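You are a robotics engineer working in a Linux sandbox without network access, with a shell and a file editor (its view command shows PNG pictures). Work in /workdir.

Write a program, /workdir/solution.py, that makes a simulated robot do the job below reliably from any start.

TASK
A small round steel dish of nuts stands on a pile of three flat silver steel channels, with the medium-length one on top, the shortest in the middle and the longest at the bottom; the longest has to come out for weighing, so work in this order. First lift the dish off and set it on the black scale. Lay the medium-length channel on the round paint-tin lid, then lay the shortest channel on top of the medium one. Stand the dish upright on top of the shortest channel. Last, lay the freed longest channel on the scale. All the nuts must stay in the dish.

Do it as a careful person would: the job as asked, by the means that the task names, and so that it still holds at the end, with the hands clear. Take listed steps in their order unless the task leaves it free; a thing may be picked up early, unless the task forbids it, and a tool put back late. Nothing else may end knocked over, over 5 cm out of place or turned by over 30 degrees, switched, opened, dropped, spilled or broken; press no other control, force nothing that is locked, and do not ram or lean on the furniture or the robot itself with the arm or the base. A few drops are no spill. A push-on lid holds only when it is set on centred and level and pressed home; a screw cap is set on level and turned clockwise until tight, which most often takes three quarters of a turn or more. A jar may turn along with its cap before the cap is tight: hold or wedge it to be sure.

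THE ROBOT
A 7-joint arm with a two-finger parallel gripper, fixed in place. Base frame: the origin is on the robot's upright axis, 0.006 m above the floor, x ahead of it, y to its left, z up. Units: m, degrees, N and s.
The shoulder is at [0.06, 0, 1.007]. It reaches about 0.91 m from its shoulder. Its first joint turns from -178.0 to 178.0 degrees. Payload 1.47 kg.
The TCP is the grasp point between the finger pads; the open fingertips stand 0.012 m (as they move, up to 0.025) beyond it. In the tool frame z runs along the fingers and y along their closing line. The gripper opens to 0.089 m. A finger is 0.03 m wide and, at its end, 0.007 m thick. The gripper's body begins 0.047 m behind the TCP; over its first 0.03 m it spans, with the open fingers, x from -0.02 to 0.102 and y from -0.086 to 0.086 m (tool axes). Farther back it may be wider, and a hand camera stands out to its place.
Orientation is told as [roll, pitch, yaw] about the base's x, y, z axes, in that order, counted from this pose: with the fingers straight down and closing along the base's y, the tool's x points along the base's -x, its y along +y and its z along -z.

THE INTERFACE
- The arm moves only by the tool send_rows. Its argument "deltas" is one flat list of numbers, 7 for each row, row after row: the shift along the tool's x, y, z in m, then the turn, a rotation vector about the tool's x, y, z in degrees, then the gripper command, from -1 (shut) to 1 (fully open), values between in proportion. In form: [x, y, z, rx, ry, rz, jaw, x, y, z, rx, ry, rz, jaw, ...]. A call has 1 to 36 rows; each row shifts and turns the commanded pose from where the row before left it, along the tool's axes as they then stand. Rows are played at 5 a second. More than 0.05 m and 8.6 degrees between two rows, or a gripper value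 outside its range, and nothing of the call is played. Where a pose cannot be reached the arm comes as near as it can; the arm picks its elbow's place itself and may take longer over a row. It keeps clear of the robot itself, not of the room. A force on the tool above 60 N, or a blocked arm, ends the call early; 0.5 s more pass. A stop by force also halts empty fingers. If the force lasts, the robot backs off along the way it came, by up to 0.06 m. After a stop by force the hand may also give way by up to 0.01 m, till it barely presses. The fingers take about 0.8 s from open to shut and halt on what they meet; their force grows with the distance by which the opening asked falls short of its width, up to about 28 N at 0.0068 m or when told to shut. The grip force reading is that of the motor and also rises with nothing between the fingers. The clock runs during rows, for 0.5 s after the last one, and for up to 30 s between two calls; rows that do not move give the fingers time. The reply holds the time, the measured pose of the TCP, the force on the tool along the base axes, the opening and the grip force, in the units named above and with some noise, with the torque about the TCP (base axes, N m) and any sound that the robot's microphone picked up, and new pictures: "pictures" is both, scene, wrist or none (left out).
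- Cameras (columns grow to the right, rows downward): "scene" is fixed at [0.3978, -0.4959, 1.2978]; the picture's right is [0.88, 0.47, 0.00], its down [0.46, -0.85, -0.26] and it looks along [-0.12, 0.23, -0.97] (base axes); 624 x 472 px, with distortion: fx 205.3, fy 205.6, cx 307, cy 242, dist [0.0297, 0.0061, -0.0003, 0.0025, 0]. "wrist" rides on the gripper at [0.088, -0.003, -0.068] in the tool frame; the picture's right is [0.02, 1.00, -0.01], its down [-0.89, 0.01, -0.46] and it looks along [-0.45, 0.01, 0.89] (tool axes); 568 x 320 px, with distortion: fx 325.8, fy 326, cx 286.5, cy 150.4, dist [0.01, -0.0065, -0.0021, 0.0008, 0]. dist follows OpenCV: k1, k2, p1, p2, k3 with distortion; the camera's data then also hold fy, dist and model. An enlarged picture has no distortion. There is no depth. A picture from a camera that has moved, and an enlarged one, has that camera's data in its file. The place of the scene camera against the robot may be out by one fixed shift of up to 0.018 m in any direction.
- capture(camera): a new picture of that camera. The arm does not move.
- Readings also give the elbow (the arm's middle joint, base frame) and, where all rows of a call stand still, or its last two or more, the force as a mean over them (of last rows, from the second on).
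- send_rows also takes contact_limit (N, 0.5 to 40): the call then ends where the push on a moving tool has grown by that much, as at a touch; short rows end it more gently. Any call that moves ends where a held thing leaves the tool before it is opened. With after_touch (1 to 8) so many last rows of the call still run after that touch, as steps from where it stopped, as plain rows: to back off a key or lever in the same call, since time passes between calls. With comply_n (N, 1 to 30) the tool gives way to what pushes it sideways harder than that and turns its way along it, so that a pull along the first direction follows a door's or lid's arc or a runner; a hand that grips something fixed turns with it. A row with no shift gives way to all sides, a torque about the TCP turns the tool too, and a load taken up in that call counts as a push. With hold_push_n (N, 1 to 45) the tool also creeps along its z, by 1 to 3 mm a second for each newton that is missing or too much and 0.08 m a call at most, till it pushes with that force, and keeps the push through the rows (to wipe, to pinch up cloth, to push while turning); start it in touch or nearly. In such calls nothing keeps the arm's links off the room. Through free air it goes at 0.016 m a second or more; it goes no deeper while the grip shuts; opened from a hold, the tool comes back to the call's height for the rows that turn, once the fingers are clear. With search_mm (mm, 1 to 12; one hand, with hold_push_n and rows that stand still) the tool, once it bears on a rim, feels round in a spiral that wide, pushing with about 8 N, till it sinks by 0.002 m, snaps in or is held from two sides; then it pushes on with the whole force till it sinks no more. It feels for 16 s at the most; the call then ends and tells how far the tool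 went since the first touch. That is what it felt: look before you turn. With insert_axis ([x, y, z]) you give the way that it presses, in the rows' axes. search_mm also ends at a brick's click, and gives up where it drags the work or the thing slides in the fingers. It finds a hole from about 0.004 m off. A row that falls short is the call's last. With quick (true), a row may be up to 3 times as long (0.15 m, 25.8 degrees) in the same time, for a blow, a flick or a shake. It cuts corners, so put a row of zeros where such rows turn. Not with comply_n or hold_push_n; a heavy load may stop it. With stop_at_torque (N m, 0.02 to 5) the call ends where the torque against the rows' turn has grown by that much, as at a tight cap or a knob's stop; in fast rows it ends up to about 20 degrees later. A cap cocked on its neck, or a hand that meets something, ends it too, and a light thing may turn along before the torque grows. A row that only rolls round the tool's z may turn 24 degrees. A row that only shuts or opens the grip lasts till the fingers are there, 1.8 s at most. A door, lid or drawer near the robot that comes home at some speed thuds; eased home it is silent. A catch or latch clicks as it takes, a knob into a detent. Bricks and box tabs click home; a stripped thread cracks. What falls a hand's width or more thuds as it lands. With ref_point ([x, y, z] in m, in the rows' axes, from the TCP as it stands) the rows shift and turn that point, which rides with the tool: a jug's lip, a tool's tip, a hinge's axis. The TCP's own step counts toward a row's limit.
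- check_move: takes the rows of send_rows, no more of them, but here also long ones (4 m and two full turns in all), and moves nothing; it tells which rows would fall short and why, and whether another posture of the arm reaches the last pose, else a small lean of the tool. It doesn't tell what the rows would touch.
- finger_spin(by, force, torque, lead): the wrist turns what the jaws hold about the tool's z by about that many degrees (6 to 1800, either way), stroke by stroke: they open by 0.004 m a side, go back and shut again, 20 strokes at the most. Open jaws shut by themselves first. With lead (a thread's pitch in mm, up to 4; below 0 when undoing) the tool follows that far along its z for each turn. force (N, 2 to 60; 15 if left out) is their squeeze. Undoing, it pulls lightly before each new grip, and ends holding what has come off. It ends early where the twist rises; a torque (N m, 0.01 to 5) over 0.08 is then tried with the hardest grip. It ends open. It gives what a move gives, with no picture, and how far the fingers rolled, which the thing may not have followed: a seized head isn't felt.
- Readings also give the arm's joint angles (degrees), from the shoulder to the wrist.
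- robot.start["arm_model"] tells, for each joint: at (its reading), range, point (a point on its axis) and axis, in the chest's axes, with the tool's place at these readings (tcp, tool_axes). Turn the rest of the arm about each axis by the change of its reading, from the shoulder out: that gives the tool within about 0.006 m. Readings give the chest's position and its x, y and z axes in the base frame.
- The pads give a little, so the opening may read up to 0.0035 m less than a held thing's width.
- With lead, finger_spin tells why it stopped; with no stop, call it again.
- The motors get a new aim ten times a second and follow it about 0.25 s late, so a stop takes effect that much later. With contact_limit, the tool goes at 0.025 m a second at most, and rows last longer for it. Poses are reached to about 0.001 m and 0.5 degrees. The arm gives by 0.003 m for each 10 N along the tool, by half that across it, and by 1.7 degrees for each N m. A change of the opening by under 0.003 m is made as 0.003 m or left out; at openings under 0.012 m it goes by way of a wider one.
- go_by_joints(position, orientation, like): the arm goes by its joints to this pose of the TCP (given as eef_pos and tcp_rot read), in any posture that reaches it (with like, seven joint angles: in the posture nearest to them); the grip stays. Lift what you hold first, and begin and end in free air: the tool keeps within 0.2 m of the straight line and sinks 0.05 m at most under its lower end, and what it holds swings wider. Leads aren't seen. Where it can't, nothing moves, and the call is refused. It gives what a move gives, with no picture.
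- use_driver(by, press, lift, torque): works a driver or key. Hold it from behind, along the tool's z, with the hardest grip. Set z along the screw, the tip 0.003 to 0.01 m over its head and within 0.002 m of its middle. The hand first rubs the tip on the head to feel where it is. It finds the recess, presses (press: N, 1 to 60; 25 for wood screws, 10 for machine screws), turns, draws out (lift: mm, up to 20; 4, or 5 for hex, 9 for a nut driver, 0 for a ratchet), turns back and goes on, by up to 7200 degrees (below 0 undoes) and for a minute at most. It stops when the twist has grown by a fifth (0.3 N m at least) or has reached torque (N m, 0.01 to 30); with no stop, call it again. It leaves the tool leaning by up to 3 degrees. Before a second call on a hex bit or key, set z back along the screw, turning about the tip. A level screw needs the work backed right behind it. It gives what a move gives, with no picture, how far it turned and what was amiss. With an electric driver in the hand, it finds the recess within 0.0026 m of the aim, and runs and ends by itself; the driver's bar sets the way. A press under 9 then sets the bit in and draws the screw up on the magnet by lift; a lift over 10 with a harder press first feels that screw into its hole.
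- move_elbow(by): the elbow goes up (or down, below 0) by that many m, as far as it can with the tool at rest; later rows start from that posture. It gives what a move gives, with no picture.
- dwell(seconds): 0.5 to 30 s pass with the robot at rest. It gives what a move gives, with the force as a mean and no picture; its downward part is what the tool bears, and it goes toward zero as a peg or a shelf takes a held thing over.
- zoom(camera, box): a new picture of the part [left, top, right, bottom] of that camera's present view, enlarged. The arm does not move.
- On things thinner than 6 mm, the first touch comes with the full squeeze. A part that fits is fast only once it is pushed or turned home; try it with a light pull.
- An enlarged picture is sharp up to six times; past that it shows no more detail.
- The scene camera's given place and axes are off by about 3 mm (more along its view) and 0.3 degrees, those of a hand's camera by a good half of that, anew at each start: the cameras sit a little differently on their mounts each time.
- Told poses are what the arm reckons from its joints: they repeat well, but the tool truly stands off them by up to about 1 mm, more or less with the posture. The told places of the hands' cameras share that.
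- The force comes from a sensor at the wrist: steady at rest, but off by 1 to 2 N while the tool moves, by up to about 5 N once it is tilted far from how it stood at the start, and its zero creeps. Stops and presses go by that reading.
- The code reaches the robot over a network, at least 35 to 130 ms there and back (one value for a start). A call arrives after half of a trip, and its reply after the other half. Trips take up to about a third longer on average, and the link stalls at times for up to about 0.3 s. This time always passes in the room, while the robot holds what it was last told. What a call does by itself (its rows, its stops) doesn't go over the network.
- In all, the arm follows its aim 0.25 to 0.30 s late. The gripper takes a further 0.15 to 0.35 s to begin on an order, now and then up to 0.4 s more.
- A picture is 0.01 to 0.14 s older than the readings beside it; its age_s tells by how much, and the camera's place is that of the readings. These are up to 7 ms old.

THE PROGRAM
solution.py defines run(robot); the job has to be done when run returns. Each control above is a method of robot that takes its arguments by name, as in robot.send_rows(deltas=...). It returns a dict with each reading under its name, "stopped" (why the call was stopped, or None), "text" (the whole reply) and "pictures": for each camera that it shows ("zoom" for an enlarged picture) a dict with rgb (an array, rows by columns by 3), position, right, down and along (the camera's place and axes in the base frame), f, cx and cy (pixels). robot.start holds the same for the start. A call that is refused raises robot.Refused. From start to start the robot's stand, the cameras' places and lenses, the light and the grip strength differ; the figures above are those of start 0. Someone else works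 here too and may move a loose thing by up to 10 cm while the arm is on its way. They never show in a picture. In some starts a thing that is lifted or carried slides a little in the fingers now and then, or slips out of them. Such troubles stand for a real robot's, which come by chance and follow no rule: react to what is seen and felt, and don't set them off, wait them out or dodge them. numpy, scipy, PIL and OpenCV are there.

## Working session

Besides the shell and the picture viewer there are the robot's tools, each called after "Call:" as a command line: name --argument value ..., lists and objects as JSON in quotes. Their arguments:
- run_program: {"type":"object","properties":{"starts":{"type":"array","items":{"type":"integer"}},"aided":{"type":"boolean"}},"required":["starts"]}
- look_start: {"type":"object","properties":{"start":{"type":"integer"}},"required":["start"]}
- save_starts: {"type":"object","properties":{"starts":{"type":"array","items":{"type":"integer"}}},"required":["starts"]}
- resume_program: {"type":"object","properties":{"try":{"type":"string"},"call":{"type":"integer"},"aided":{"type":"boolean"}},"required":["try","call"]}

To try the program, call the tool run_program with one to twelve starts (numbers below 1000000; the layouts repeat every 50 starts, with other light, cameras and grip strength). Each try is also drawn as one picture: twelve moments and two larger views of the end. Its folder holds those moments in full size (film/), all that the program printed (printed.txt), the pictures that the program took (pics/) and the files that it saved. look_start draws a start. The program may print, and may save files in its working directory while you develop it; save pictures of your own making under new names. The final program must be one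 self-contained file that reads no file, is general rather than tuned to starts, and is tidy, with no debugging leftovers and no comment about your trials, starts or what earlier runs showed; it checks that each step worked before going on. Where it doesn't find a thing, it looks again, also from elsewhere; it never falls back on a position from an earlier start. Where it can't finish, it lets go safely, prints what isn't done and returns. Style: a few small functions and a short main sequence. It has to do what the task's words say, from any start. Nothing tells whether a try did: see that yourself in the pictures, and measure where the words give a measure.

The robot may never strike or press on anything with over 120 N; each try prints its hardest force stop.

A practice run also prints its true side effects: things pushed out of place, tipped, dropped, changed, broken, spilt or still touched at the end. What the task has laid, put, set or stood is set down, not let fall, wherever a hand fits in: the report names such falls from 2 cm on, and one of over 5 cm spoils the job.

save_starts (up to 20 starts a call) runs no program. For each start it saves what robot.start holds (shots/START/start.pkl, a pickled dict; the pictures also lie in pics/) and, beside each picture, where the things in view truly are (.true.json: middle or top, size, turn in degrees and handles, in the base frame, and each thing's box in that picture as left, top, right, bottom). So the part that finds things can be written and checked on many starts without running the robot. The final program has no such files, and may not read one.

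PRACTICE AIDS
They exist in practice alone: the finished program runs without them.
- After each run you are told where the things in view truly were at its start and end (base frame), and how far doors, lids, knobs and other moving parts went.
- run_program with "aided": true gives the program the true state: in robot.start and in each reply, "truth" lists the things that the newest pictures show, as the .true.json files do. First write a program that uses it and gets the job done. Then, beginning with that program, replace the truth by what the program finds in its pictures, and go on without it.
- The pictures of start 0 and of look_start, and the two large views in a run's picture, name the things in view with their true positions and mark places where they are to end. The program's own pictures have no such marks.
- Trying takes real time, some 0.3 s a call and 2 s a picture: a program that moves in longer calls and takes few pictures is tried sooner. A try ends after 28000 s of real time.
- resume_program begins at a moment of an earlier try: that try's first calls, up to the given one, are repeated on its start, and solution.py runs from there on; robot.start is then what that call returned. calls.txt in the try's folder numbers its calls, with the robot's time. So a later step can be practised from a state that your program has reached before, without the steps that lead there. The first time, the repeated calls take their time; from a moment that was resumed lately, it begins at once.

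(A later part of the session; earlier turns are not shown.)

```bash
cd /workdir && wc core.py && cat core.py
```

```text
  577  3520 28422 core.py
"""Restack a dish of nuts and two channels on a tin lid, then weigh the longest channel.

Things are found by fitting their outlines to the edges in pictures: roughly with the
scene camera, exactly with pairs of wrist pictures. The last millimetres of height are felt.
"""
from contextlib import suppress
from dataclasses import dataclass

import cv2
import numpy as np
from scipy import fft, ndimage
from scipy.optimize import least_squares
from scipy.spatial.transform import Rotation

UP = np.array([0.0, 0.0, 1.0])
FINGERS_DOWN = np.diag([-1.0, 1.0, -1.0])
SHOULDER = np.array([0.06, 0.0, 1.007])
EASY_REACH = 0.625        # from shoulder to wrist, a little short of a stretched arm
FULL_OPENING = 0.089
FINGERTIP = 0.0245        # how far nearly shut fingertips stand beyond the TCP
BENCH_GUESS = 0.76        # only seeds the first search; the height is then measured
CHANNEL_WIDTH = 0.037
FLOOR_RADIUS, RIM_RADIUS, RIM_HEIGHT, WALL_SLOPE = 0.0443, 0.0548, 0.025, 22
CLEARANCE = 0.025         # room kept under a load
STAND_OFF = 0.04          # a load halts this far short of its place, so that the camera sees past it
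LEVEL = 0.16              # the most tilt, in radians, that pictures show of a level thing
GOOD_FIT = 0.62
ATTEMPTS = 5

# Degrees by which a channel may be turned against its support, the best first. One channel is
# laid across another, since in line a few millimetres would take a leg off the edge.
SKEWS = {"lid": [0, 22], "channel": [45, 90], "scale": [0, 17, 35, 90]}

# A pose is [x, y, z, roll, pitch, yaw, size, hollow], where hollow is the depth of an upturned
# channel's web. These tell how far a fit may stray in each.
FREE = np.array([0.05, 0.05, 0.015, 0.05, 0.05, 0.5, 0.03, 0])
AT_HEIGHT = np.array([0.05, 0.05, 0.0005, 0.02, 0.02, 0.5, 0.03, 0])
IN_PLACE = np.array([0.01, 0.01, 0.001, 0.005, 0.005, 0.05, 0.003, 0])
IN_HAND = np.array([0.005, 0.005, 0.008, 0.03, 0.05, 0.02, 0.003, 0])

# How else a channel lies after a fall: with either leg up on something, or upturned.
FALLEN = np.array([[0, 0, 0, 0.49, 0, 0, 0, 0], [0, 0, 0, -0.49, 0, 0, 0, 0], [0, 0, 0.0135, 0, 0, 0, 0, 0.0135]])


class Mishap(Exception):
    """A move went wrong; its step can be tried again."""


class GiveUp(Exception):
    """The job cannot be finished."""


# ---------------------------------------------------------------- the things

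def circle(x, radius, weight, bright=True):
    """Outline rows: x, y, the direction towards the brighter side, weight, and 1 unless it is a long side."""
    count = max(12, int(2 * np.pi * radius / 0.003))
    angles = np.linspace(0, 2 * np.pi, count, endpoint=False)
    out = np.c_[np.cos(angles), np.sin(angles)]
    return np.c_[[x, 0] + radius * out, -out if bright else out, np.tile([weight / count, 1], (count, 1))]


def rectangle(y, length, width, weight, bright=True, corner=0.002):
    rows = []
    for out in np.array([[0, 1], [0, -1], [1, 0], [-1, 0]]):
        across, span = (width, length) if out[1] else (length, width)
        steps = np.linspace(corner - span / 2, span / 2 - corner, int(span / 0.003))
        rows += [[*([0, y] + out * across / 2 + step * out[::-1]), *(-out if bright else out),
                  weight / 4 / len(steps), abs(out[0])] for step in steps]
    return np.array(rows)


@dataclass(eq=False)
class Thing:
    name: str
    kind: str
    outline: np.ndarray       # edges of the face on which other things lie
    height: float             # of that face above the thing's foot
    pose: np.ndarray = None   # of that face, as last seen or left
    doubted_at: np.ndarray = None

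    @property
    def middle(self):
        return self.pose[:3]

    def covers(self, pose):
        """Whether a face at that pose would be a part of this thing's."""
        hollow = self.pose[7] / 2
        local = (pose[:3] - self.middle + hollow * UP) @ frame(self.pose)
        return abs(pose[3]) < 0.25 and np.all(abs(local) < [*self.outline[:, :2].max(0), 0.009 + hollow])

    def hull(self):
        face = posed(self.outline, self.pose)[0] - self.middle
        top = face * RIM_RADIUS / FLOOR_RADIUS + RIM_HEIGHT * UP if self.kind == "dish" else face
        return self.middle + np.vstack([top, face - self.height * UP])


def channel(name, length, holes):
    edges = [circle(x, 0.006, 0.3 / len(holes), bright=False) for x in holes]
    return Thing(name, "channel", np.vstack(edges + [rectangle(0, length, CHANNEL_WIDTH, 0.7)]), 0.016)


def catalogue():
    case = rectangle(-0.018, 0.17, 0.22, 0.7, bright=False, corner=0.02)
    display = rectangle(-0.1042, 0.061, 0.0245, 0.3)
    groove = [circle(0, 0.0765, 0.3, bright=False), circle(0, 0.0735, 0.3)]
    return (Thing("scale", "scale", np.vstack([case, display]), 0.018),
            Thing("lid", "lid", np.vstack([circle(0, 0.0792, 0.4), *groove]), 0.007),
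            Thing("dish", "dish", circle(0, FLOOR_RADIUS, 1), 0.004),
            channel("shortest channel", 0.094, [-0.007]),
            channel("medium channel", 0.167, [-0.0442, 0.0312]),
            channel("longest channel", 0.233, [-0.0767, -0.0015, 0.0738]))


def level_pose(middle, yaw):
    return np.r_[middle, 0, 0, yaw, 1, 0]


def frame(pose):
    return Rotation.from_euler("xyz", pose[3:6]).as_matrix()


def posed(outline, pose):
    """An outline's points and their directions in the base frame."""
    axes = frame(pose).T
    return pose[:3] + np.c_[pose[6] * outline[:, :2], -pose[7] * outline[:, 5]] @ axes, outline[:, 2:4] @ axes[:2]


def apart(a, b):
    return np.hypot(a[0] - b[0], a[1] - b[1])


def bearing(point):
    return np.degrees(np.arctan2(point[1] - SHOULDER[1], point[0] - SHOULDER[0]))


# ---------------------------------------------------------------- seeing

class View:
    """A picture's log brightness, read at points in space; NaN where they are out of sight."""

    def __init__(self, picture):
        self.picture, self.eye = picture, np.asarray(picture["position"])
        grey = picture["rgb"].astype(np.float32) @ np.float32([0, 0.3, 0.7])
        self.image = np.log(cv2.GaussianBlur(grey, (0, 0), 0.6) + 20)

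    def blank_out(self, bodies):
        hidden = np.zeros(self.image.shape, np.uint8)
        for body in bodies:
            corners = self.project(body).clip(-5000, 5000).astype(np.int32)
            cv2.fillConvexPoly(hidden, cv2.convexHull(corners), 1)
        self.image[cv2.dilate(hidden, np.ones((9, 9))) > 0] = np.nan
        return self

    def project(self, points):
        cam = self.picture
        local = (points - self.eye) @ np.array([cam["right"], cam["down"], cam["along"]]).T
        x, y = np.moveaxis(local[..., :2] / np.maximum(local[..., 2:], 1e-3), -1, 0)
        k1, k2, p1, p2, k3 = cam.get("dist", np.zeros(5))
        near = x * x + y * y < 4
        r = (x * x + y * y) * near
        gain = 1 + r * (k1 + r * (k2 + r * k3)) + 2 * (p1 * y + p2 * x) * near
        return np.stack([cam["f"] * (x * gain + p2 * r) + cam["cx"],
                         cam.get("fy", cam["f"]) * (y * gain + p1 * r) + cam["cy"]], -1)

    def sample(self, points):
        column, row = np.moveaxis(self.project(points), -1, 0)
        return ndimage.map_coordinates(self.image, [row, column], order=1, cval=np.nan)

    def contrast(self, points, normals, shifts):
        """The step in brightness across an outline, at each shift from it; a reversed one counts less."""
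        pixel = np.linalg.norm(points.mean(0) - self.eye) / self.picture["f"]
        half = 0.9 * max(pixel, 0.001) * normals[:, None]
        at = points[:, None] + shifts[:, None] * normals[:, None]
        steps = self.sample(at + half) - self.sample(at - half)
        steady = ndimage.median_filter(np.nan_to_num(steps), (5, 1))
        return np.where(np.isnan(steps), np.nan, np.maximum(steady, -0.4 * steady))


def rough_poses(thing, views, middle, radius, cell=0.002, count=4):
    """Level poses at the height of middle where edges run most like the thing's outline."""
    size = fft.next_fast_len(int(2 * (radius + 0.13) / cell))
    x, y = (np.indices((2 * size, 2 * size)) - size) * cell / 2
    edges = 0
    for view in views:
        plan = ndimage.gaussian_filter(view.sample(middle + np.dstack([x, y, 0 * x])), 1, truncate=2)
        gx, gy = np.nan_to_num(np.gradient(plan[::2, ::2]))
        edges = edges + (gx + 1j * gy) ** 2 / (gx ** 2 + gy ** 2 + 0.03 ** 2)
    spectrum = fft.fft2(ndimage.gaussian_filter(edges, 0.7).astype(np.complex64))
    top, top_yaw = np.full((size, size), -np.inf), np.zeros((size, size))
    for yaw in [0] if thing.kind in ("dish", "lid") else np.radians(np.arange(0, 360, 4)):
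        points, normals = posed(thing.outline, level_pose(np.zeros(3), yaw))
        stencil = np.zeros((size, size), np.complex64)
        np.add.at(stencil, tuple(np.rint(points[:, :2] / cell).astype(int).T),
                  thing.outline[:, 4] * (normals[:, 0] + 1j * normals[:, 1]) ** 2)
        score = fft.ifft2(spectrum * fft.fft2(stencil).conj()).real
        top_yaw[score > top] = yaw
        top = np.maximum(top, score)
    x, y = x[::2, ::2], y[::2, ::2]
    peaks = (top == ndimage.maximum_filter(top, 7)) & (np.hypot(x, y) < radius)
    ranked = np.c_[x[peaks], y[peaks], top_yaw[peaks]][np.argsort(-top[peaks])]
    return [level_pose(middle + [dx, dy, 0], yaw) for dx, dy, yaw in ranked[:count]]


def fit(thing, views, start, slack, least_in_sight=0.3):
    """Pull the outline onto nearby edges. Gives the share of it that lies on an edge, and the pose."""
    weights, change = thing.outline[:, 4], np.zeros(len(start))
    for reach in (0.006, 0.004, 0.002, 0.0015):
        points, normals = posed(thing.outline, start + change * slack)
        shifts = np.linspace(-reach, reach, 25)
        sightings = []
        for view in views:
            steps = np.nan_to_num(view.contrast(points, normals, shifts))
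            shift = shifts[(np.sqrt(steps) * (1 - 0.3 * (shifts / reach) ** 2)).argmax(1)]
            trust = weights * np.tanh(steps.max(1) / 0.1) * (abs(shift) < reach)
            rays = points + shift[:, None] * normals - view.eye
            sightings.append((view.eye, rays / rays[:, 2:], np.sqrt(60 * trust)))

        def misses(trial):
            moved, result = posed(thing.outline, start + trial * slack)[0], [trial]
            for eye, rays, trust in sightings:
                miss = ((eye + rays * (moved[:, 2:] - eye[2]) - moved) * normals).sum(1) * 3 / reach
                result.append(trust * miss / (1 + miss ** 2) ** 0.35)
            return np.concatenate(result)

        change = least_squares(misses, change, max_nfev=12).x
    pose = start + change * slack
    steps = np.array([view.contrast(*posed(thing.outline, pose), np.zeros(1))[:, 0] for view in views])
    in_sight = (weights * np.isfinite(steps)).sum()
    return np.nansum(weights * np.tanh(steps / 0.06)) / max(in_sight, least_in_sight * len(views)), pose


def best(fits):
    return max(fits, key=lambda result: result[0])


def refit(thing, view, slack):
    """The best fit in one picture, from a few millimetres around the thing's pose."""
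    return best(fit(thing, [view], thing.pose + np.r_[x, y, np.zeros(6)], slack)
                for x in (0, -0.005, 0.005) for y in (0, -0.005, 0.005))


def matches(thing, views, spot, radius, postures):
    """Scores and poses of the fits within radius of the spot and at about its height."""
    for start in [pose + posture for pose in rough_poses(thing, views, spot, radius) for posture in postures]:
        score, pose = fit(thing, views, start, FREE, least_in_sight=0.6)
        rise, roll, _, _, growth = abs(pose - start)[2:7]
        if apart(pose, spot) < radius and rise < 0.008 and growth < 0.08 and (roll < 0.07 or start[3] == 0):
            yield score, pose


# ---------------------------------------------------------------- the arm

def hand(roll, pitch, yaw):
    return Rotation.from_euler("xyz", [roll, pitch, yaw], degrees=True).as_matrix() @ FINGERS_DOWN


def lengthwise(thing, side):
    """The turn from the thing's bearing to its length, within 90 degrees of side."""
    return (np.degrees(thing.pose[5]) - bearing(thing.middle) - side + 90) % 180 - 90 + side


def leaning_hand(spot, leans, turns):
    """Angles for a hand that leans along a channel at the spot: the first that are in easy reach."""
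    def stretch(angles):
        axes = hand(*angles)
        x, y, z = ((spot + 0.05 * UP - SHOULDER) @ axes - [[0, 0, 0], [STAND_OFF, 0, 0]]).T
        return max(*np.hypot(np.hypot(x, y) - 0.076, z - 0.247), EASY_REACH)

    return min([(0, lean, bearing(spot) + 180 + turn) for lean in leans for turn in turns], key=stretch)


class Arm:
    """Moves the hand to poses in the base frame and keeps track of the commanded one."""

    def __init__(self, robot):
        self.robot, self.reply, self.jaw = robot, robot.start, 1.0
        self.at, self.axes = self.measured()
        camera = robot.start["pictures"]["wrist"]
        self.eye = (camera["position"] - self.at) @ self.axes
        self.gaze = camera["along"] @ self.axes

    def measured(self):
        return np.array(self.reply["eef_pos"]), hand(*self.reply["tcp_rot"])

    def holding(self):
        return self.jaw == -1 and self.reply["opening"] > 0.0015

    def move(self, goal, axes=None, speed=0.2, feel=None, rest=0):
        """Go straight to a pose. With feel (N), stop at a touch and tell whether there was one."""
        axes = self.axes if axes is None else axes
        shift, turn = goal - self.at, Rotation.from_matrix(self.axes.T @ axes).as_rotvec(degrees=True)
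        count = int(max(np.linalg.norm(shift) * 5 / speed, np.linalg.norm(turn) / 8)) + 1
        rows = [[*shift @ self.axes @ Rotation.from_rotvec(turn * i / count, degrees=True).as_matrix() / count,
                 *turn / count, self.jaw] for i in range(count)] + [[0] * 6 + [self.jaw]] * rest
        options = {"contact_limit": feel} if feel else {}
        for first in range(0, len(rows), 36):
            self.reply = self.robot.send_rows(deltas=np.ravel(rows[first:first + 36]).tolist(), **options)
            stop = self.reply["stopped"]
            if stop and feel and "as was asked" in stop:
                self.at = self.at + shift * ((self.measured()[0] - self.at) @ shift) / (shift @ shift)
                return True
            if stop or "out of reach" in self.reply["text"]:
                self.at, self.axes = self.measured()
                raise Mishap(stop or "a pose was out of reach")
        self.at, self.axes = goal, axes
        if self.jaw == -1 and not self.holding():
            raise Mishap("there is nothing between the fingers")
        return False

    def swing(self, goal, roll, pitch, yaw):
        """Go through free air by the joints, which also brings the elbow back up."""
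        like = np.array([bearing(goal), 25, 0, 80, 0, 75 + pitch, bearing(goal) + 180 - yaw])
        self.reply = self.robot.go_by_joints(position=goal.tolist(), like=like.tolist(),
                                             orientation=[roll, pitch, (yaw + 180) % 360 - 180])
        self.at, self.axes = self.measured()
        if self.reply["stopped"]:
            raise Mishap(self.reply["stopped"])

    def open_to(self, width, wait=True):
        self.jaw = 2 * width / FULL_OPENING - 1
        if wait:
            self.move(self.at, rest=1)

    def view(self, *bodies):
        """A wrist picture, taken at rest, with the fingers and the given bodies blanked out."""
        self.reply = self.robot.send_rows(deltas=[0] * 6 + [self.jaw], pictures="wrist")
        at, axes = self.measured()
        tip = 0.013 if self.jaw == 1 else FINGERTIP
        finger = np.array([[x, self.reply["opening"] / 2 + y, z] for x in (-0.016, 0.016) for y, z in
                           ((0, tip), (0.008, tip), (0.025, tip - 0.035), (0.04, -0.047), (0, -0.047))])
        fingers = [at + (finger * [1, side, 1]) @ axes.T for side in (-1, 1)]
        return View(self.reply["pictures"]["wrist"]).blank_out([*fingers, *bodies])

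    def look_at(self, spot, roll, pitch, distance):
        yaw = bearing(spot) + 180
        spot = spot - max(apart(spot, SHOULDER) - 0.76, 0) * hand(0, 0, yaw)[:, 0]
        self.open_to(FULL_OPENING, wait=False)
        self.swing(spot - hand(roll, pitch, yaw) @ (self.eye + distance * self.gaze + [0.02, 0, 0]), roll, pitch, yaw)
        return self.view()

    def survey(self, spot):
        """Two wrist pictures of a spot, from either side."""
        return [self.look_at(spot, -23, 45, 0.29), self.look_at(spot, 23, 23, 0.29)]


# ---------------------------------------------------------------- the work

class Bench:
    """Finds the things and moves them onto one another."""

    def __init__(self, robot, scale, pile):
        self.robot, self.arm, self.top = robot, Arm(robot), BENCH_GUESS
        self.scale, self.pile, self.channels = scale, pile, pile[1:]
        self.just_checked = None    # a stack that was seen to stand, with nothing touched since
        self.upset = False          # whether something may have fallen

    def overviews(self, thing, around):
        if thing.pose is None:
            yield View(self.robot.start["pictures"]["scene"])
        for turn in (0, -30, 30, -60, 60):
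            spot = SHOULDER - 0.68 * hand(0, 0, bearing(around) + turn)[:, 0]
            yield self.arm.look_at(np.r_[spot[:2], self.top], 0, 45, 0.42)

    def places(self, thing):
        """Where to look closely for a thing: where it was last, then where wider pictures seem to show it."""
        if thing.pose is not None:
            yield thing.middle
        level = self.top + thing.height + (0.048 if thing.kind == "dish" and thing.pose is None else 0)
        around = np.r_[self.arm.at[:2], level]
        for view in self.overviews(thing, around):
            for pose in rough_poses(thing, [view], around, 0.75, cell=0.003, count=2):
                if 0.42 < apart(pose, SHOULDER) < 0.9 and fit(thing, [view], pose, AT_HEIGHT)[0] > GOOD_FIT:
                    yield pose[:3]

    def recognise(self, thing, views, spot):
        """The thing's best match near the spot that is not a part of another channel, or None."""
        as_left = np.r_[np.zeros(7), 0 if thing.pose is None else thing.pose[7]]
        found = [(score + 0.08, pose) for score, pose in matches(thing, views, spot, 0.02, [as_left])]
        postures = [0, *FALLEN] if self.upset and thing in self.channels else [0]
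        for level in self.top + np.arange(0.003, 0.07, 0.01):
            found += matches(thing, views, np.r_[spot[:2], level], 0.14, postures)
        if thing in self.channels:
            others = [other for other in self.channels if other is not thing and other.pose is not None]
            found = [(score, pose) for score, pose in found
                     if pose[2] > self.top + 0.009 and not any(other.covers(pose) for other in others)]
        return best([(GOOD_FIT, None), *found])[1]

    def find(self, thing):
        """Measure the thing's pose. Gives the pictures that show it."""
        for spot in self.places(thing):
            views = self.arm.survey(spot)
            pose = self.recognise(thing, views, spot)
            if pose is not None and apart(pose, spot) > 0.04:
                views = self.arm.survey(pose[:3])
                pose = self.recognise(thing, views, pose[:3])
            if pose is not None:
                thing.pose = pose
                if thing is self.scale:
                    self.top = pose[2] - thing.height
                return views
        raise GiveUp(f"the {thing.name} is not to be seen")

    def stands(self, stack):
        """Look whether the stack's last thing lies level over its first, and as high as it should."""
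        (base, *upper), last = stack, stack[-1]
        views = self.find(last)
        if not upper:
            return True
        views = [view.blank_out([thing.hull() for thing in upper]) for view in views]
        beneath = rough_poses(base, views, np.r_[last.middle[:2], base.middle[2]], 0.025)
        gap = last.middle[2] - base.middle[2] - sum(thing.height for thing in upper)
        return (abs(gap) < 0.01 and np.hypot(*last.pose[3:5]) < LEVEL
                and any(fit(base, views, pose, AT_HEIGHT)[0] > 0.52 for pose in beneath))

    def grasp_dish(self, dish):
        """Straddle the near wall with the fingers along its slope."""
        arm, angles = self.arm, (-WALL_SLOPE, 0, bearing(dish.middle) + 90)
        axes = hand(*angles)
        rim = dish.middle + dish.pose[6] * (RIM_RADIUS * hand(0, 0, angles[2])[:, 1] + RIM_HEIGHT * UP)
        grip = rim + (0.017 - FINGERTIP) * axes[:, 2]
        arm.open_to(0.028, wait=False)
        arm.move(grip - 0.03 * axes[:, 2] + 0.05 * UP, axes)
        self.confirm(dish)
        arm.move(grip - 0.03 * axes[:, 2], speed=0.1)
        arm.move(grip, speed=0.015, feel=4)
        if np.linalg.norm(arm.at - grip) > 0.007:
            raise Mishap("the fingers met the dish too early")
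        arm.open_to(0)
        if arm.reply["opening"] > 0.012:
            raise Mishap("the fingers missed the dish's wall")
        return angles

    def grasp_channel(self, bar, support):
        """Feel for the channel's top, then take its sides just short of whatever lies under it."""
        arm, lean = self.arm, leaning_hand(support.middle, [20, 30, 40], [22])[1]
        angles = leaning_hand(bar.middle, [lean], [lengthwise(bar, -35), lengthwise(bar, 0)])
        up = frame(bar.pose)[:, 2] if np.hypot(*bar.pose[3:5]) > LEVEL else UP
        axes = Rotation.from_rotvec(np.cross(UP, up)).as_matrix() @ hand(*angles)
        on_top = bar.middle - axes @ [-0.007, 0, FINGERTIP] + 0.003 * up
        arm.open_to(0.027, wait=False)
        arm.move(on_top + 0.07 * up, axes)
        on_top += (self.confirm(bar)[:3] - bar.middle) / 2
        arm.move(on_top + 0.012 * up, speed=0.1)
        if not arm.move(on_top - 0.01 * up, speed=0.008, feel=3):
            raise Mishap(f"the {bar.name} was not felt where it was seen")
        felt = arm.at
        arm.move(felt + 0.003 * up)
        arm.open_to(0.058)
        arm.move(felt - (bar.height * bar.pose[6] - 0.0015) * up, speed=0.015, feel=4)
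        if (felt - arm.at) @ up < 0.009:
            raise Mishap(f"the fingers found no room beside the {bar.name}")
        arm.open_to(0)
        if abs(arm.reply["opening"] - CHANNEL_WIDTH) > 0.006:
            raise Mishap(f"the fingers missed the {bar.name}'s sides")
        bar.pose[:3] -= axes[:, 1] * ((bar.middle - arm.at) @ axes[:, 1])
        return angles

    def confirm(self, thing, *bodies):
        """A last look from close by, in case the thing was moved while the arm was on its way.

        A place that was doubted before, and then found right by a new search, is trusted.
        """
        score, pose = refit(thing, self.arm.view(*bodies), IN_PLACE)
        if score > 0.57:
            return pose
        if thing.doubted_at is not None and apart(thing.doubted_at, thing.middle) < 0.005:
            return thing.pose
        thing.doubted_at = thing.middle.copy()
        raise Mishap(f"the {thing.name} is no longer where it was")

    def carry(self, thing, support, angles):
        """Take the held thing over its support and lower it until that bears it."""
        arm, (roll, pitch, yaw) = self.arm, angles
        if thing.kind == "dish":
            new_yaw = bearing(support.middle) + 90
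        else:
            turn = -22 if support.kind == "lid" else lengthwise(support, (yaw - bearing(thing.middle) - 180) / 2)
            new_yaw = leaning_hand(support.middle, [pitch], turn - np.copysign(SKEWS[support.kind], turn))[2]
        axes, in_hand = hand(roll, pitch, new_yaw), (thing.middle - arm.at) @ arm.axes
        goal = support.middle + thing.height * UP - axes @ in_hand
        height = max(arm.at[2], goal[2]) + CLEARANCE
        try:
            arm.move(np.r_[arm.at[:2], height], speed=0.05)
            arm.move(np.r_[goal[:2], height] - STAND_OFF * hand(0, 0, new_yaw)[:, 0], axes, speed=0.12)
        finally:
            thing.pose[:3] = arm.at + arm.axes @ in_hand
            thing.pose[3:6] = 0, 0, thing.pose[5] + np.radians(arm.reply["tcp_rot"][2] - yaw)
        if thing.kind == "channel":
            score, pose = refit(thing, arm.view(), IN_HAND)
            if score > 0.5:
                thing.pose = pose
        offset = thing.middle - arm.measured()[0]
        goal = self.confirm(support, thing.hull())[:3] + thing.height * UP - offset
        if support.kind == "lid":
            goal -= 0.006 * hand(0, 0, new_yaw)[:, 0]    # keeps the channel's far end within the rim
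        thing.pose[:3] = goal + offset
        arm.move(goal + 0.018 * UP, speed=0.08)
        if not arm.move(goal - 0.014 * UP, speed=0.008, feel=3):
            raise Mishap(f"the {support.name} was not felt under the {thing.name}")

    def put_back(self, origin, axes):
        """Return the held thing to where it was taken, or as near as the arm gets, and set it down there."""
        arm, height = self.arm, max(self.arm.at[2], origin[2]) + CLEARANCE
        with suppress(Mishap):
            arm.move(np.r_[arm.at[:2], height], speed=0.05)
        with suppress(Mishap):
            arm.move(np.r_[origin[:2], height], axes, speed=0.12)
        if arm.holding():
            arm.move(np.r_[arm.at[:2], self.top], speed=0.012, feel=3)

    def let_go(self):
        """Open the fingers a little, draw them out along their length and rise into free air."""
        arm = self.arm
        with suppress(Mishap):
            if arm.jaw == -1:
                arm.open_to(min(arm.reply["opening"] + 0.021, FULL_OPENING))
            arm.move(arm.at - 0.025 * arm.axes[:, 2], speed=0.05)
        arm.move(np.r_[(0.95 * arm.at + 0.05 * SHOULDER)[:2], self.top + 0.17])

    def transfer(self, thing, support):
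        if thing in self.pile:
            for upper, lower in zip(self.pile, self.pile[1:]):
                lower.pose = level_pose(upper.middle - upper.height * UP, upper.pose[5])
            self.pile.remove(thing)
        try:
            angles = self.grasp_dish(thing) if thing.kind == "dish" else self.grasp_channel(thing, support)
            origin, axes, pose = self.arm.at, self.arm.axes, thing.pose.copy()
            try:
                self.carry(thing, support, angles)
            except Mishap:
                if self.arm.holding():
                    thing.pose = pose
                    self.put_back(origin, axes)
                raise
        finally:
            self.let_go()

    def build(self, stack):
        """Put the stack's last thing on the others, until a look shows that it lies well."""
        *under, thing = stack
        for _ in range(ATTEMPTS):
            try:
                if thing.kind == "dish" and len(under) > 1 and apart(thing.middle, under[-1].middle) < 0.08:
                    self.build([self.scale, thing])    # it hides the channel that it is meant for
                if under != self.just_checked and not self.stands(under):
                    self.build(under)
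                self.find(thing)
                self.just_checked = None
                self.transfer(thing, under[-1])
                if self.stands(stack):
                    self.just_checked = stack
                    return
                print(f"The {thing.name} does not lie well yet.")
            except (Mishap, self.robot.Refused) as mishap:
                print(f"Moving the {thing.name}: {mishap}")
            self.upset = True
        raise GiveUp(f"the {thing.name} does not lie well after {ATTEMPTS} attempts")

    def stand_back(self):
        yaw = bearing(self.arm.at) + 180
        self.arm.swing(SHOULDER + 0.33 * hand(0, 0, yaw)[:, 0], 0, 0, yaw)


def run(robot):
    scale, lid, dish, shortest, medium, longest = catalogue()
    bench = Bench(robot, pile=[dish, medium, shortest, longest])
    steps = [[scale, dish], [lid, medium], [lid, medium, shortest], [lid, medium, shortest, dish], [scale, longest]]
    try:
        while steps:
            bench.build(steps[0])
            steps.pop(0)
        if not bench.stands([lid, medium, shortest, dish]):
            print("Not done: the dish no longer stands well on the shortest channel.")
    except GiveUp as reason:
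        print(f"Stopped: {reason}. Not done:", ", ".join(f"{s[-1].name} onto {s[-2].name}" for s in steps))
    bench.stand_back()
```

```bash
cd /workdir && cat tail.py inj.py mk.py st.py ed.py recm.py
```

```text
# ======================= practice-only wrapper
import pickle, time
_SHORT = {'scale':'scale','lid':'lid','dish':'dish','shortest channel':'S','medium channel':'M','longest channel':'L'}
_DZ = dict(M=.008, S=.008, L=.008, dish=-0.0105, lid=0.003, scale=0)
_T = {}; _rec = []; _log = open('log.txt', 'w'); _st = {'t':0,'n':0,'seen':[],'dirty':set()}
def _p(*a): print(f"{_st['t']:6.1f} #{_st['n']}", *a, file=_log, flush=True)
def _truth(r):
    if 't' in r: _st['t'] = r['t']
    if 'opening' in r: _st['r'] = r
    _st['prev'] = _st['seen']; _st['seen'] = []
    for t in r.get('truth', []):
        n = {'nut dish':'dish','parts scale pan':'scale','paint tin lid':'lid'}.get(t['name'])
        if t['name']=='punched channel': n = 'S' if t['size'][0]<0.13 else 'M' if t['size'][0]<0.2 else 'L'
        if n:
            new = np.array([*(np.array(t.get('centre', t.get('top')))+[0,0,_DZ[n]]), t.get('tilt',0), 0, np.radians(t['yaw']), 1, 0])
            if n in _T and np.linalg.norm(new[:3]-_T[n][:3])>0.004 and n not in _st['dirty']: _p('!!MOVED', n, np.round(1000*(new-_T[n])[:3]), 'tilt', new[3])
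            _T[n] = new; _st['seen'].append(n)
            if n != _st.get('held'): _st['dirty'].discard(n)
def _err(n, pose):
    if pose is None: return '!!None'
    s = f"tilt {np.degrees(np.hypot(*pose[3:5])):.1f} size {pose[6]:.3f}" + (' UP' if pose[7] else '')
    if n not in _st['seen']: return f"at {np.round(pose[:3],4)} yaw {np.degrees(pose[5]):.1f} "+s
    e = 1000*(pose-_T[n])[:3]
    return f"err {np.round(e,1)} dyaw {(np.degrees(pose[5]-_T[n][5])+90)%360-90 if n not in ('lid','dish') else 0:.1f} {s} (true tilt {_T[n][3]:.0f})" + (' !!' if np.linalg.norm(e)>8 else '')
class _Spy:
    def __init__(s, robot): s._r = robot; s.start = robot.start; s.Refused = robot.Refused; _truth(robot.start)
    def __getattr__(s, name):
        def call(**kw):
            try: r = getattr(s._r, name)(**kw)
            except s.Refused as e: _p('!!refused', name, kw, e); raise
            _st['n'] += 1; _truth(r)
            if r.get('stopped') and 'as was asked' in r['stopped']: _p('touch', r['eef_pos'], r['wrist_force'], r['opening'])
            extra = [l for l in r['text'].split('\n') if l.split(':')[0] not in ('t','eef_pos','tcp_rot','wrist_force','mean force','wrist_torque','opening','grip_force','joint angles','elbow',"joints allow a turn about the tool's z of",'chest position','chest axes') and 'as much as was asked' not in l]
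            if extra and name not in ('zoom','capture'): _p('!!' if name=='send_rows' else '', name, str(extra)[:200], r.get('joint angles'))
            return r
        return call
def _pack(views): return [dict(picture=v.picture, nan=np.packbits(np.isnan(v.image))) for v in views]
_recognise, _fit, _run, _stands, _carry = Bench.recognise, fit, run, Bench.stands, Bench.carry
_scores = []
def _carry2(self, thing, *a):
    _st['held'] = _SHORT[thing.name]; _st['dirty'].add(_st['held']); return _carry(self, thing, *a)
Bench.carry = _carry2
def _recognise2(self, thing, views, spot):
    n = _SHORT[thing.name]; t0 = time.process_time(); _scores.clear(); _st['held'] = None
    pose = _recognise(self, thing, views, spot)
    ref = pose if pose is not None else _T.get(n, np.zeros(8))
    riv = [o for o in self.channels if o is not thing and o.kind == thing.kind and o.pose is not None]
    good = max([s for s,p in _scores if np.linalg.norm((p-ref)[:3])<0.008], default=0); bad = max([s for s,p in _scores if np.linalg.norm((p-ref)[:3])>=0.008 and not any(o.covers(p) for o in riv)], default=0)
    _p('recognise', n, f'{good:.2f}/{bad:.2f}', _err(n, pose), f'{time.process_time()-t0:.1f}s')
    _rec.append(dict(what='recognise', n=n, views=_pack(views), spot=spot.copy(), top=self.top, rivals={_SHORT[x.name]:x.pose.copy() for x in riv}, T=dict(_T), seen=list(_st['seen']), pose=None if pose is None else pose.copy(), t=_st['t']))
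    return pose
Bench.recognise = _recognise2
_refit = refit
def fit(thing, views, start, slack, **k):
    score, pose = _fit(thing, views, start, slack, **k); n = _SHORT[thing.name]
    _scores.append((score, pose))
    if slack is AT_HEIGHT: _p('sighting' if len(views) == 1 else 'base', n, f'{score:.2f}', _err(n, pose).replace('!!',''))
    return score, pose
def refit(thing, view, slack):
    score, pose = _refit(thing, view, slack); n = _SHORT[thing.name]
    what = 'hand' if slack is IN_HAND else 'confirm'
    _p(what, n, f'{score:.2f}', _err(n, pose), 'shift', np.round(1000*(pose-thing.pose)[:3],1))
    _rec.append(dict(what=what, n=n, views=_pack([view]), start=thing.pose.copy(), T=dict(_T), seen=list(_st['seen']), pose=pose.copy(), t=_st['t']))
    return score, pose
def _stands2(self, stack):
    ok = _stands(self, stack); ns = [_SHORT[t.name] for t in stack]
    if len(ns)>1: _p('stands' if ok else '!!stands NOT', ns, 'gap', round(1000*(stack[-1].middle[2]-stack[0].middle[2]-sum(t.height for t in stack[1:])),1), *(['true offset', np.round(1000*(_T[ns[-1]]-_T[ns[-2]])[:3]), 'tilt', _T[ns[-1]][3]] if ns[-1] in _st['seen'] and ns[-2] in _st['seen'] else []))
    return ok
Bench.stands = _stands2
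def run(robot):
    try: _run(_Spy(robot))
    except Exception:
        import traceback; _p('!!CRASH', traceback.format_exc()); print('CRASH', traceback.format_exc()[-200:])
    finally:
        _p('END')
        pickle.dump(_rec, open('rec.pkl','wb'))

# ======================= practice-only fault injection
# events: ('drop', n, k, metres travelled) | ('thing', n, k, dx, dy) | ('support', n, k, dx, dy) | ('aside', n, k, metres); k = which transfer of n
_transfer, _move, _run2 = Bench.transfer, Arm.move, run
_inj = {'count': {}, 'drop': None}
def _transfer2(self, thing, support):
    n = _SHORT[thing.name]; k = _inj['count'][n] = _inj['count'].get(n, 0) + 1
    _inj['drop'] = _inj['aside'] = None
    for e in _inj['plan']:
        if e[1:3] == (n, k):
            _p('!!inject', e)
            if e[0] in ('drop', 'aside'): _inj[e[0]] = e[3]
            else: (thing if e[0] == 'thing' else support).pose[:2] += e[3:5]
    return _transfer(self, thing, support)
def _move2(self, goal, axes=None, **k):
    d = np.linalg.norm(goal - self.at)
    if _inj.get('aside') and self.holding() and k.get('feel'):
        off = _inj['aside'] * hand(0, 0, self.reply['tcp_rot'][2])[:, 1]; _move(self, self.at + off); goal = goal + off
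    if _inj['drop'] is not None and self.holding() and d > 0:
        if d > _inj['drop']:
            f = _inj['drop'] / d; _inj['drop'] = None
            ax = self.axes if axes is None else self.axes @ Rotation.from_rotvec(f * Rotation.from_matrix(self.axes.T @ axes).as_rotvec()).as_matrix()
            _move(self, self.at + f * (goal - self.at), ax, **k)
            j = 2 * (self.reply['opening'] + 0.008) / FULL_OPENING - 1
            self.reply = self.robot.send_rows(deltas=([0]*6+[j])*4 + ([0]*6+[-1])*4)
            raise Mishap('injected drop')
        _inj['drop'] -= d
    return _move(self, goal, axes, **k)
Bench.transfer, Arm.move = _transfer2, _move2
def run(robot):
    _inj['plan'] = min(_PLANS, key=lambda p: np.linalg.norm(np.array(p[0]) - robot.start['eef_pos']))[1]
    _run2(robot)
import sys,pickle
s=open('core.py').read()+open('tail.py').read()
if len(sys.argv)>1:
    P=eval(sys.argv[1]); s+=open('inj.py').read()+'_PLANS = '+repr([(list(map(float,pickle.load(open(f'shots/{k}/start.pkl','rb'))['eef_pos'])),v) for k,v in P.items()])+'\n'
compile(s,'x','exec'); open('solution.py','w').write(s)
import sys,glob,re,collections
a=collections.defaultdict(list)
for f in sorted(sum((glob.glob(f'runs/{p}*/log.txt') for p in sys.argv[1:]),[])):
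    sl=[]
    for l in open(f):
        w=l.split()
        if '!!' in l: print(f[5:-8],l.strip()[:150])
        if len(w)>4 and w[2] in('recognise','confirm','hand','base'):
            a[w[2]+' '+w[3]].append([float(x) for x in w[4].split('/')])
        if len(w)>2 and w[2]=='hand':
            z=float(l.split('shift')[1].strip(' []\n').split()[-1])
            if z<-4: sl.append(f'{w[3]}{z:.0f}')
    if sl: print(f[5:-8],'slid',*sl)
print(' | '.join(f"{k} {min(x[0] for x in v):.2f}"+(f"/{max(x[1] for x in v):.2f}" if len(v[0])>1 else '') for k,v in sorted(a.items())))
import re
def sub(a,b,f='core.py'):
    s=open(f).read(); assert s.count(a)==1,(s.count(a),a); open(f,'w').write(s.replace(a,b))
def between(a,b,new,f='core.py'):
    s=open(f).read(); assert s.count(a)==1,(s.count(a),a); i=s.index(a); j=s.index(b,i+len(a)) if b else len(s); open(f,'w').write(s[:i]+new+s[j:])
import pickle,sys,numpy as np,cv2,core
TH=dict(zip(('scale','lid','dish','S','M','L'),core.catalogue()))
def views(r):
    out=[]
    for v in r['views']:
        w=core.View(v['picture']); w.image[np.unpackbits(v['nan'])[:w.image.size].reshape(w.image.shape)>0]=np.nan; out.append(w)
    return out
if __name__=='__main__':
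    sc=float(sys.argv[1]); cols=int(sys.argv[2]); ims=[]
    for a in sys.argv[3:]:
        d,ts=a.split(':'); R=pickle.load(open(f'runs/{d}/rec.pkl','rb'))
        for t in ts.split(','):
            rs=[r for r in R if abs(r['t']-float(t))<0.05]
            for k,v in enumerate(views(rs[0])):
                im=v.picture['rgb'].copy(); m=np.isnan(v.image); im[m]=im[m]*0.75+[0,0,60]
                for r in rs:
                    if r['pose'] is not None:
                        for p in v.project(core.posed(TH[r['n']].outline,r['pose'])[0]): cv2.circle(im,tuple(np.rint(p).clip(-999,9999).astype(int)),1,(255,0,0),-1)
                im=cv2.resize(im,(int(568*sc),int(320*sc)),interpolation=cv2.INTER_AREA); cv2.putText(im,f"{d} {t} {rs[-1]['n']}",(3,12),0,0.4,(255,255,0)); ims.append(im)
    while len(ims)%cols: ims.append(ims[0]*0)
    cv2.imwrite('m.png',np.vstack([np.hstack(ims[i:i+cols]) for i in range(0,len(ims),cols)])[...,::-1])
```

```bash
cd /workdir && sed -i 's/Bench(robot, pile=\[/Bench(robot, scale, pile=[/' core.py && python3 mk.py "{54:[('drop','M',1,0.02),('drop','L',1,0.02)],55:[('drop','M',1,0.10),('drop','S',1,0.16),('drop','L',1,0.12)],56:[('thing','L',1,0.05,0.05),('support','dish',2,0.0,0.05),('thing','dish',3,0.04,0.0),('drop','S',1,0.02)],57:[('aside','S',1,0.008),('thing','M',1,0.008,-0.008),('aside','dish',2,0.006)]}" && grep -n "Bench(robot" core.py
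```

```text
567:    bench = Bench(robot, scale, pile=[dish, medium, shortest, longest])
```

Call:
run_program --starts '[54]' --aided true

```text
start 54: the program ran to its end; ended at 262 s after 108 calls; force stops 0; side effects: none; picture: runs/017_start54/film.png
truly, at the start (base frame, m): nut dish middle [0.435, -0.441, 0.815], turned -131.0 degrees; parts scale pan top [0.613, -0.255, 0.771], turned -111.0 degrees; punched channel middle [0.435, -0.441, 0.793], turned -131.0 degrees; paint tin lid middle [0.253, -0.674, 0.759], turned -157.0 degrees; punched channel middle [0.435, -0.441, 0.777], turned -131.0 degrees; punched channel middle [0.435, -0.441, 0.761], turned -131.0 degrees; nut middle [0.446, -0.423, 0.808], turned 168.0 degrees; nut middle [0.424, -0.423, 0.808], turned -169.0 degrees; parts scale tare button middle [0.496, -0.268, 0.772], slid to -0.0 (shut 0.0, open 0.002); nut middle [0.456, -0.443, 0.808], turned 145.0 degrees; nut middle [0.414, -0.442, 0.808], turned -146.0 degrees; nut middle [0.421, -0.457, 0.808], turned 99.0 degrees; nut middle [0.443, -0.46, 0.808], turned 122.0 degrees; parts scale middle [0.596, -0.249, 0.762], turned -111.0 degrees
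truly, at the end (base frame, m): nut dish middle [0.611, -0.252, 0.785], turned -102.0 degrees; parts scale pan top [0.613, -0.255, 0.771], turned -111.0 degrees; punched channel middle [0.43, -0.437, 0.779], turned -132.0 degrees; paint tin lid middle [0.253, -0.674, 0.759], turned -157.0 degrees; punched channel middle [0.427, -0.434, 0.768], turned -132.0 degrees; punched channel middle [0.441, -0.446, 0.761], turned -132.0 degrees; parts scale tare button middle [0.496, -0.268, 0.772], slid to -0.0 (shut 0.0, open 0.002); parts scale middle [0.596, -0.249, 0.762], turned -111.0 degrees
truly, parts that move: parts scale tare button slides from 0 (shut) to 2 (open) mm: -0 at the start, -0 to -0 on the way, -0 at the end
Moving the medium channel: injected drop
Moving the medium channel: there is nothing between the fingers
Moving the medium channel: the medium channel was not felt where it was seen
Moving the medium channel: the medium channel was not felt where it was seen
Moving the medium channel: the medium channel was not felt where it was seen
Stopped: the medium channel does not lie well after 5 attempts. Not done: medium channel onto lid, shortest channel onto medium channel, dish onto shortest channel, longest channel onto scale
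```

```bash
cd /workdir && cut -c1-170 runs/017_start54/log.txt | grep -v go_by_joints | tail -n 45
```

```text
   0.0 #0 sighting scale 0.99 err [ -8.2 -17.8   7. ] dyaw -0.8 tilt 0.9 size 0.969 (true tilt 0) 
  11.2 #4 recognise scale 1.00/0.73 err [ 0.2  2.1 -0.6] dyaw -0.5 tilt 1.1 size 0.993 (true tilt 0) 2.7s
  11.2 #4 sighting dish 1.00 err [-1.8 -9.  -0.1] dyaw 0.0 tilt 0.3 size 0.997 (true tilt 0) 
  22.4 #8 recognise dish 1.00/0.74 err [ 1.9  2.3 -0.8] dyaw 0.0 tilt 1.1 size 0.998 (true tilt 0) 1.4s
  27.5 #10 confirm dish 1.00 err [ 2.9 -0.5 -1.7] dyaw 0.0 tilt 0.7 size 0.996 (true tilt 0) shift [ 1.  -2.8 -1. ]
  33.0 #13 !!MOVED dish [1. 5. 0.] tilt 1.0
  38.0 #16 confirm scale 1.00 err [ 1.1 -0.4 -0.6] dyaw -0.8 tilt 0.9 size 0.993 (true tilt 0) shift [ 0.9 -2.6 -0.1]
  43.4 #18 touch [0.5613, -0.2293, 0.8062] [0.1, 0.0, 0.5] 0.0059
  57.3 #25 recognise dish 1.00/0.82 err [ 0.6  2.8 -1.2] dyaw 0.0 tilt 1.0 size 0.998 (true tilt 0) 1.4s
  57.3 #25 base scale 0.97 err [ 0.1  2.7 -0.6] dyaw -0.4 tilt 0.7 size 0.993 (true tilt 0)
  57.3 #25 stands ['scale', 'dish'] gap -1.2 true offset [-2.  3.  4.] tilt 0.0
  57.3 #25 sighting lid 0.91 err [ 3.1 -2.9 -2.6] dyaw 0.0 tilt 0.1 size 0.999 (true tilt 2)
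  67.4 #29 recognise lid 0.97/0.57 err [ 2.8  1.7 -1. ] dyaw 0.0 tilt 3.2 size 0.999 (true tilt 2) 2.3s
  77.9 #33 recognise M 0.91/0.71 err [ 1.7  2.  -0.4] dyaw -0.1 tilt 1.1 size 0.997 (true tilt 0) 2.2s
  77.9 #33 !!inject ('drop', 'M', 1, 0.02)
  83.5 #35 confirm M 0.85 err [ 1.6 -0.5 -1. ] dyaw -0.2 tilt 1.0 size 0.996 (true tilt 0) shift [-0.  -2.5 -0.6]
  87.4 #37 touch [0.4375, -0.4395, 0.8296] [-0.1, -0.1, 1.2] 0.0273
 111.9 #50 recognise lid 0.97/0.58 err [ 2.8  1.7 -1.6] dyaw 0.0 tilt 3.1 size 0.998 (true tilt 2) 2.3s
 122.1 #54 recognise M 0.90/0.70 err [1.9 1.4 0.2] dyaw -0.2 tilt 0.6 size 0.996 (true tilt 1) 5.6s
 131.3 #56 confirm M 0.84 err [ 2.  -0.9 -0.3] dyaw -0.3 tilt 0.6 size 0.996 (true tilt 1) shift [ 0.2 -2.3 -0.4]
 135.3 #58 !!MOVED M [ -8.   7. -13.] tilt 1.0
 135.3 #58 !!MOVED S [-10.   9.  -9.] tilt 28.0
 135.3 #58 touch [0.4398, -0.4415, 0.8292] [0.2, 0.1, 0.1] 0.0264
 141.4 #62 !!MOVED M [10. -9.  0.] tilt 2.0
 141.4 #62 !!MOVED S [10. -9.  0.] tilt 28.0
 141.4 #62 !!MOVED L [ 5. -5.  0.] tilt 0.0
 143.0 #63 !!MOVED M [-8.  7.  0.] tilt 1.0
 143.0 #63 !!MOVED S [-8.  6.  0.] tilt 28.0
 155.5 #69 recognise lid 0.97/0.74 err [ 2.8  1.6 -1.2] dyaw 0.0 tilt 3.2 size 0.998 (true tilt 2) 2.2s
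 165.9 #73 recognise M 0.70/0.83 err [ 3.   0.2 13.4] dyaw -0.6 tilt 5.7 size 0.996 UP (true tilt 1) !! 6.0s
 175.2 #75 confirm M 0.86 err [ 2.7 -2.2 12.6] dyaw -0.5 tilt 5.7 size 0.994 UP (true tilt 1) !! shift [-0.4 -2.4 -0.8]
 193.2 #83 recognise lid 0.97/0.58 err [ 2.7  1.7 -1.2] dyaw 0.0 tilt 3.2 size 0.998 (true tilt 2) 2.4s
 203.8 #87 recognise M 0.72/0.81 err [ 2.8  0.3 13.5] dyaw -0.6 tilt 5.2 size 0.997 UP (true tilt 1) !! 5.9s
 214.6 #89 confirm M 0.86 err [ 2.7 -2.4 12.3] dyaw -0.5 tilt 5.2 size 0.995 UP (true tilt 1) !! shift [-0.1 -2.6 -1.2]
 232.1 #97 recognise lid 0.97/0.60 err [ 2.8  1.6 -1.3] dyaw 0.0 tilt 3.2 size 0.998 (true tilt 2) 2.2s
 242.5 #101 recognise M 0.72/0.83 err [ 2.5  0.4 13.1] dyaw -0.6 tilt 4.5 size 0.998 UP (true tilt 1) !! 5.4s
 251.4 #103 confirm M 0.87 err [ 2.9 -2.2 12.2] dyaw -0.5 tilt 4.6 size 0.996 UP (true tilt 1) !! shift [ 0.4 -2.5 -1. ]
 261.6 #108 END
```

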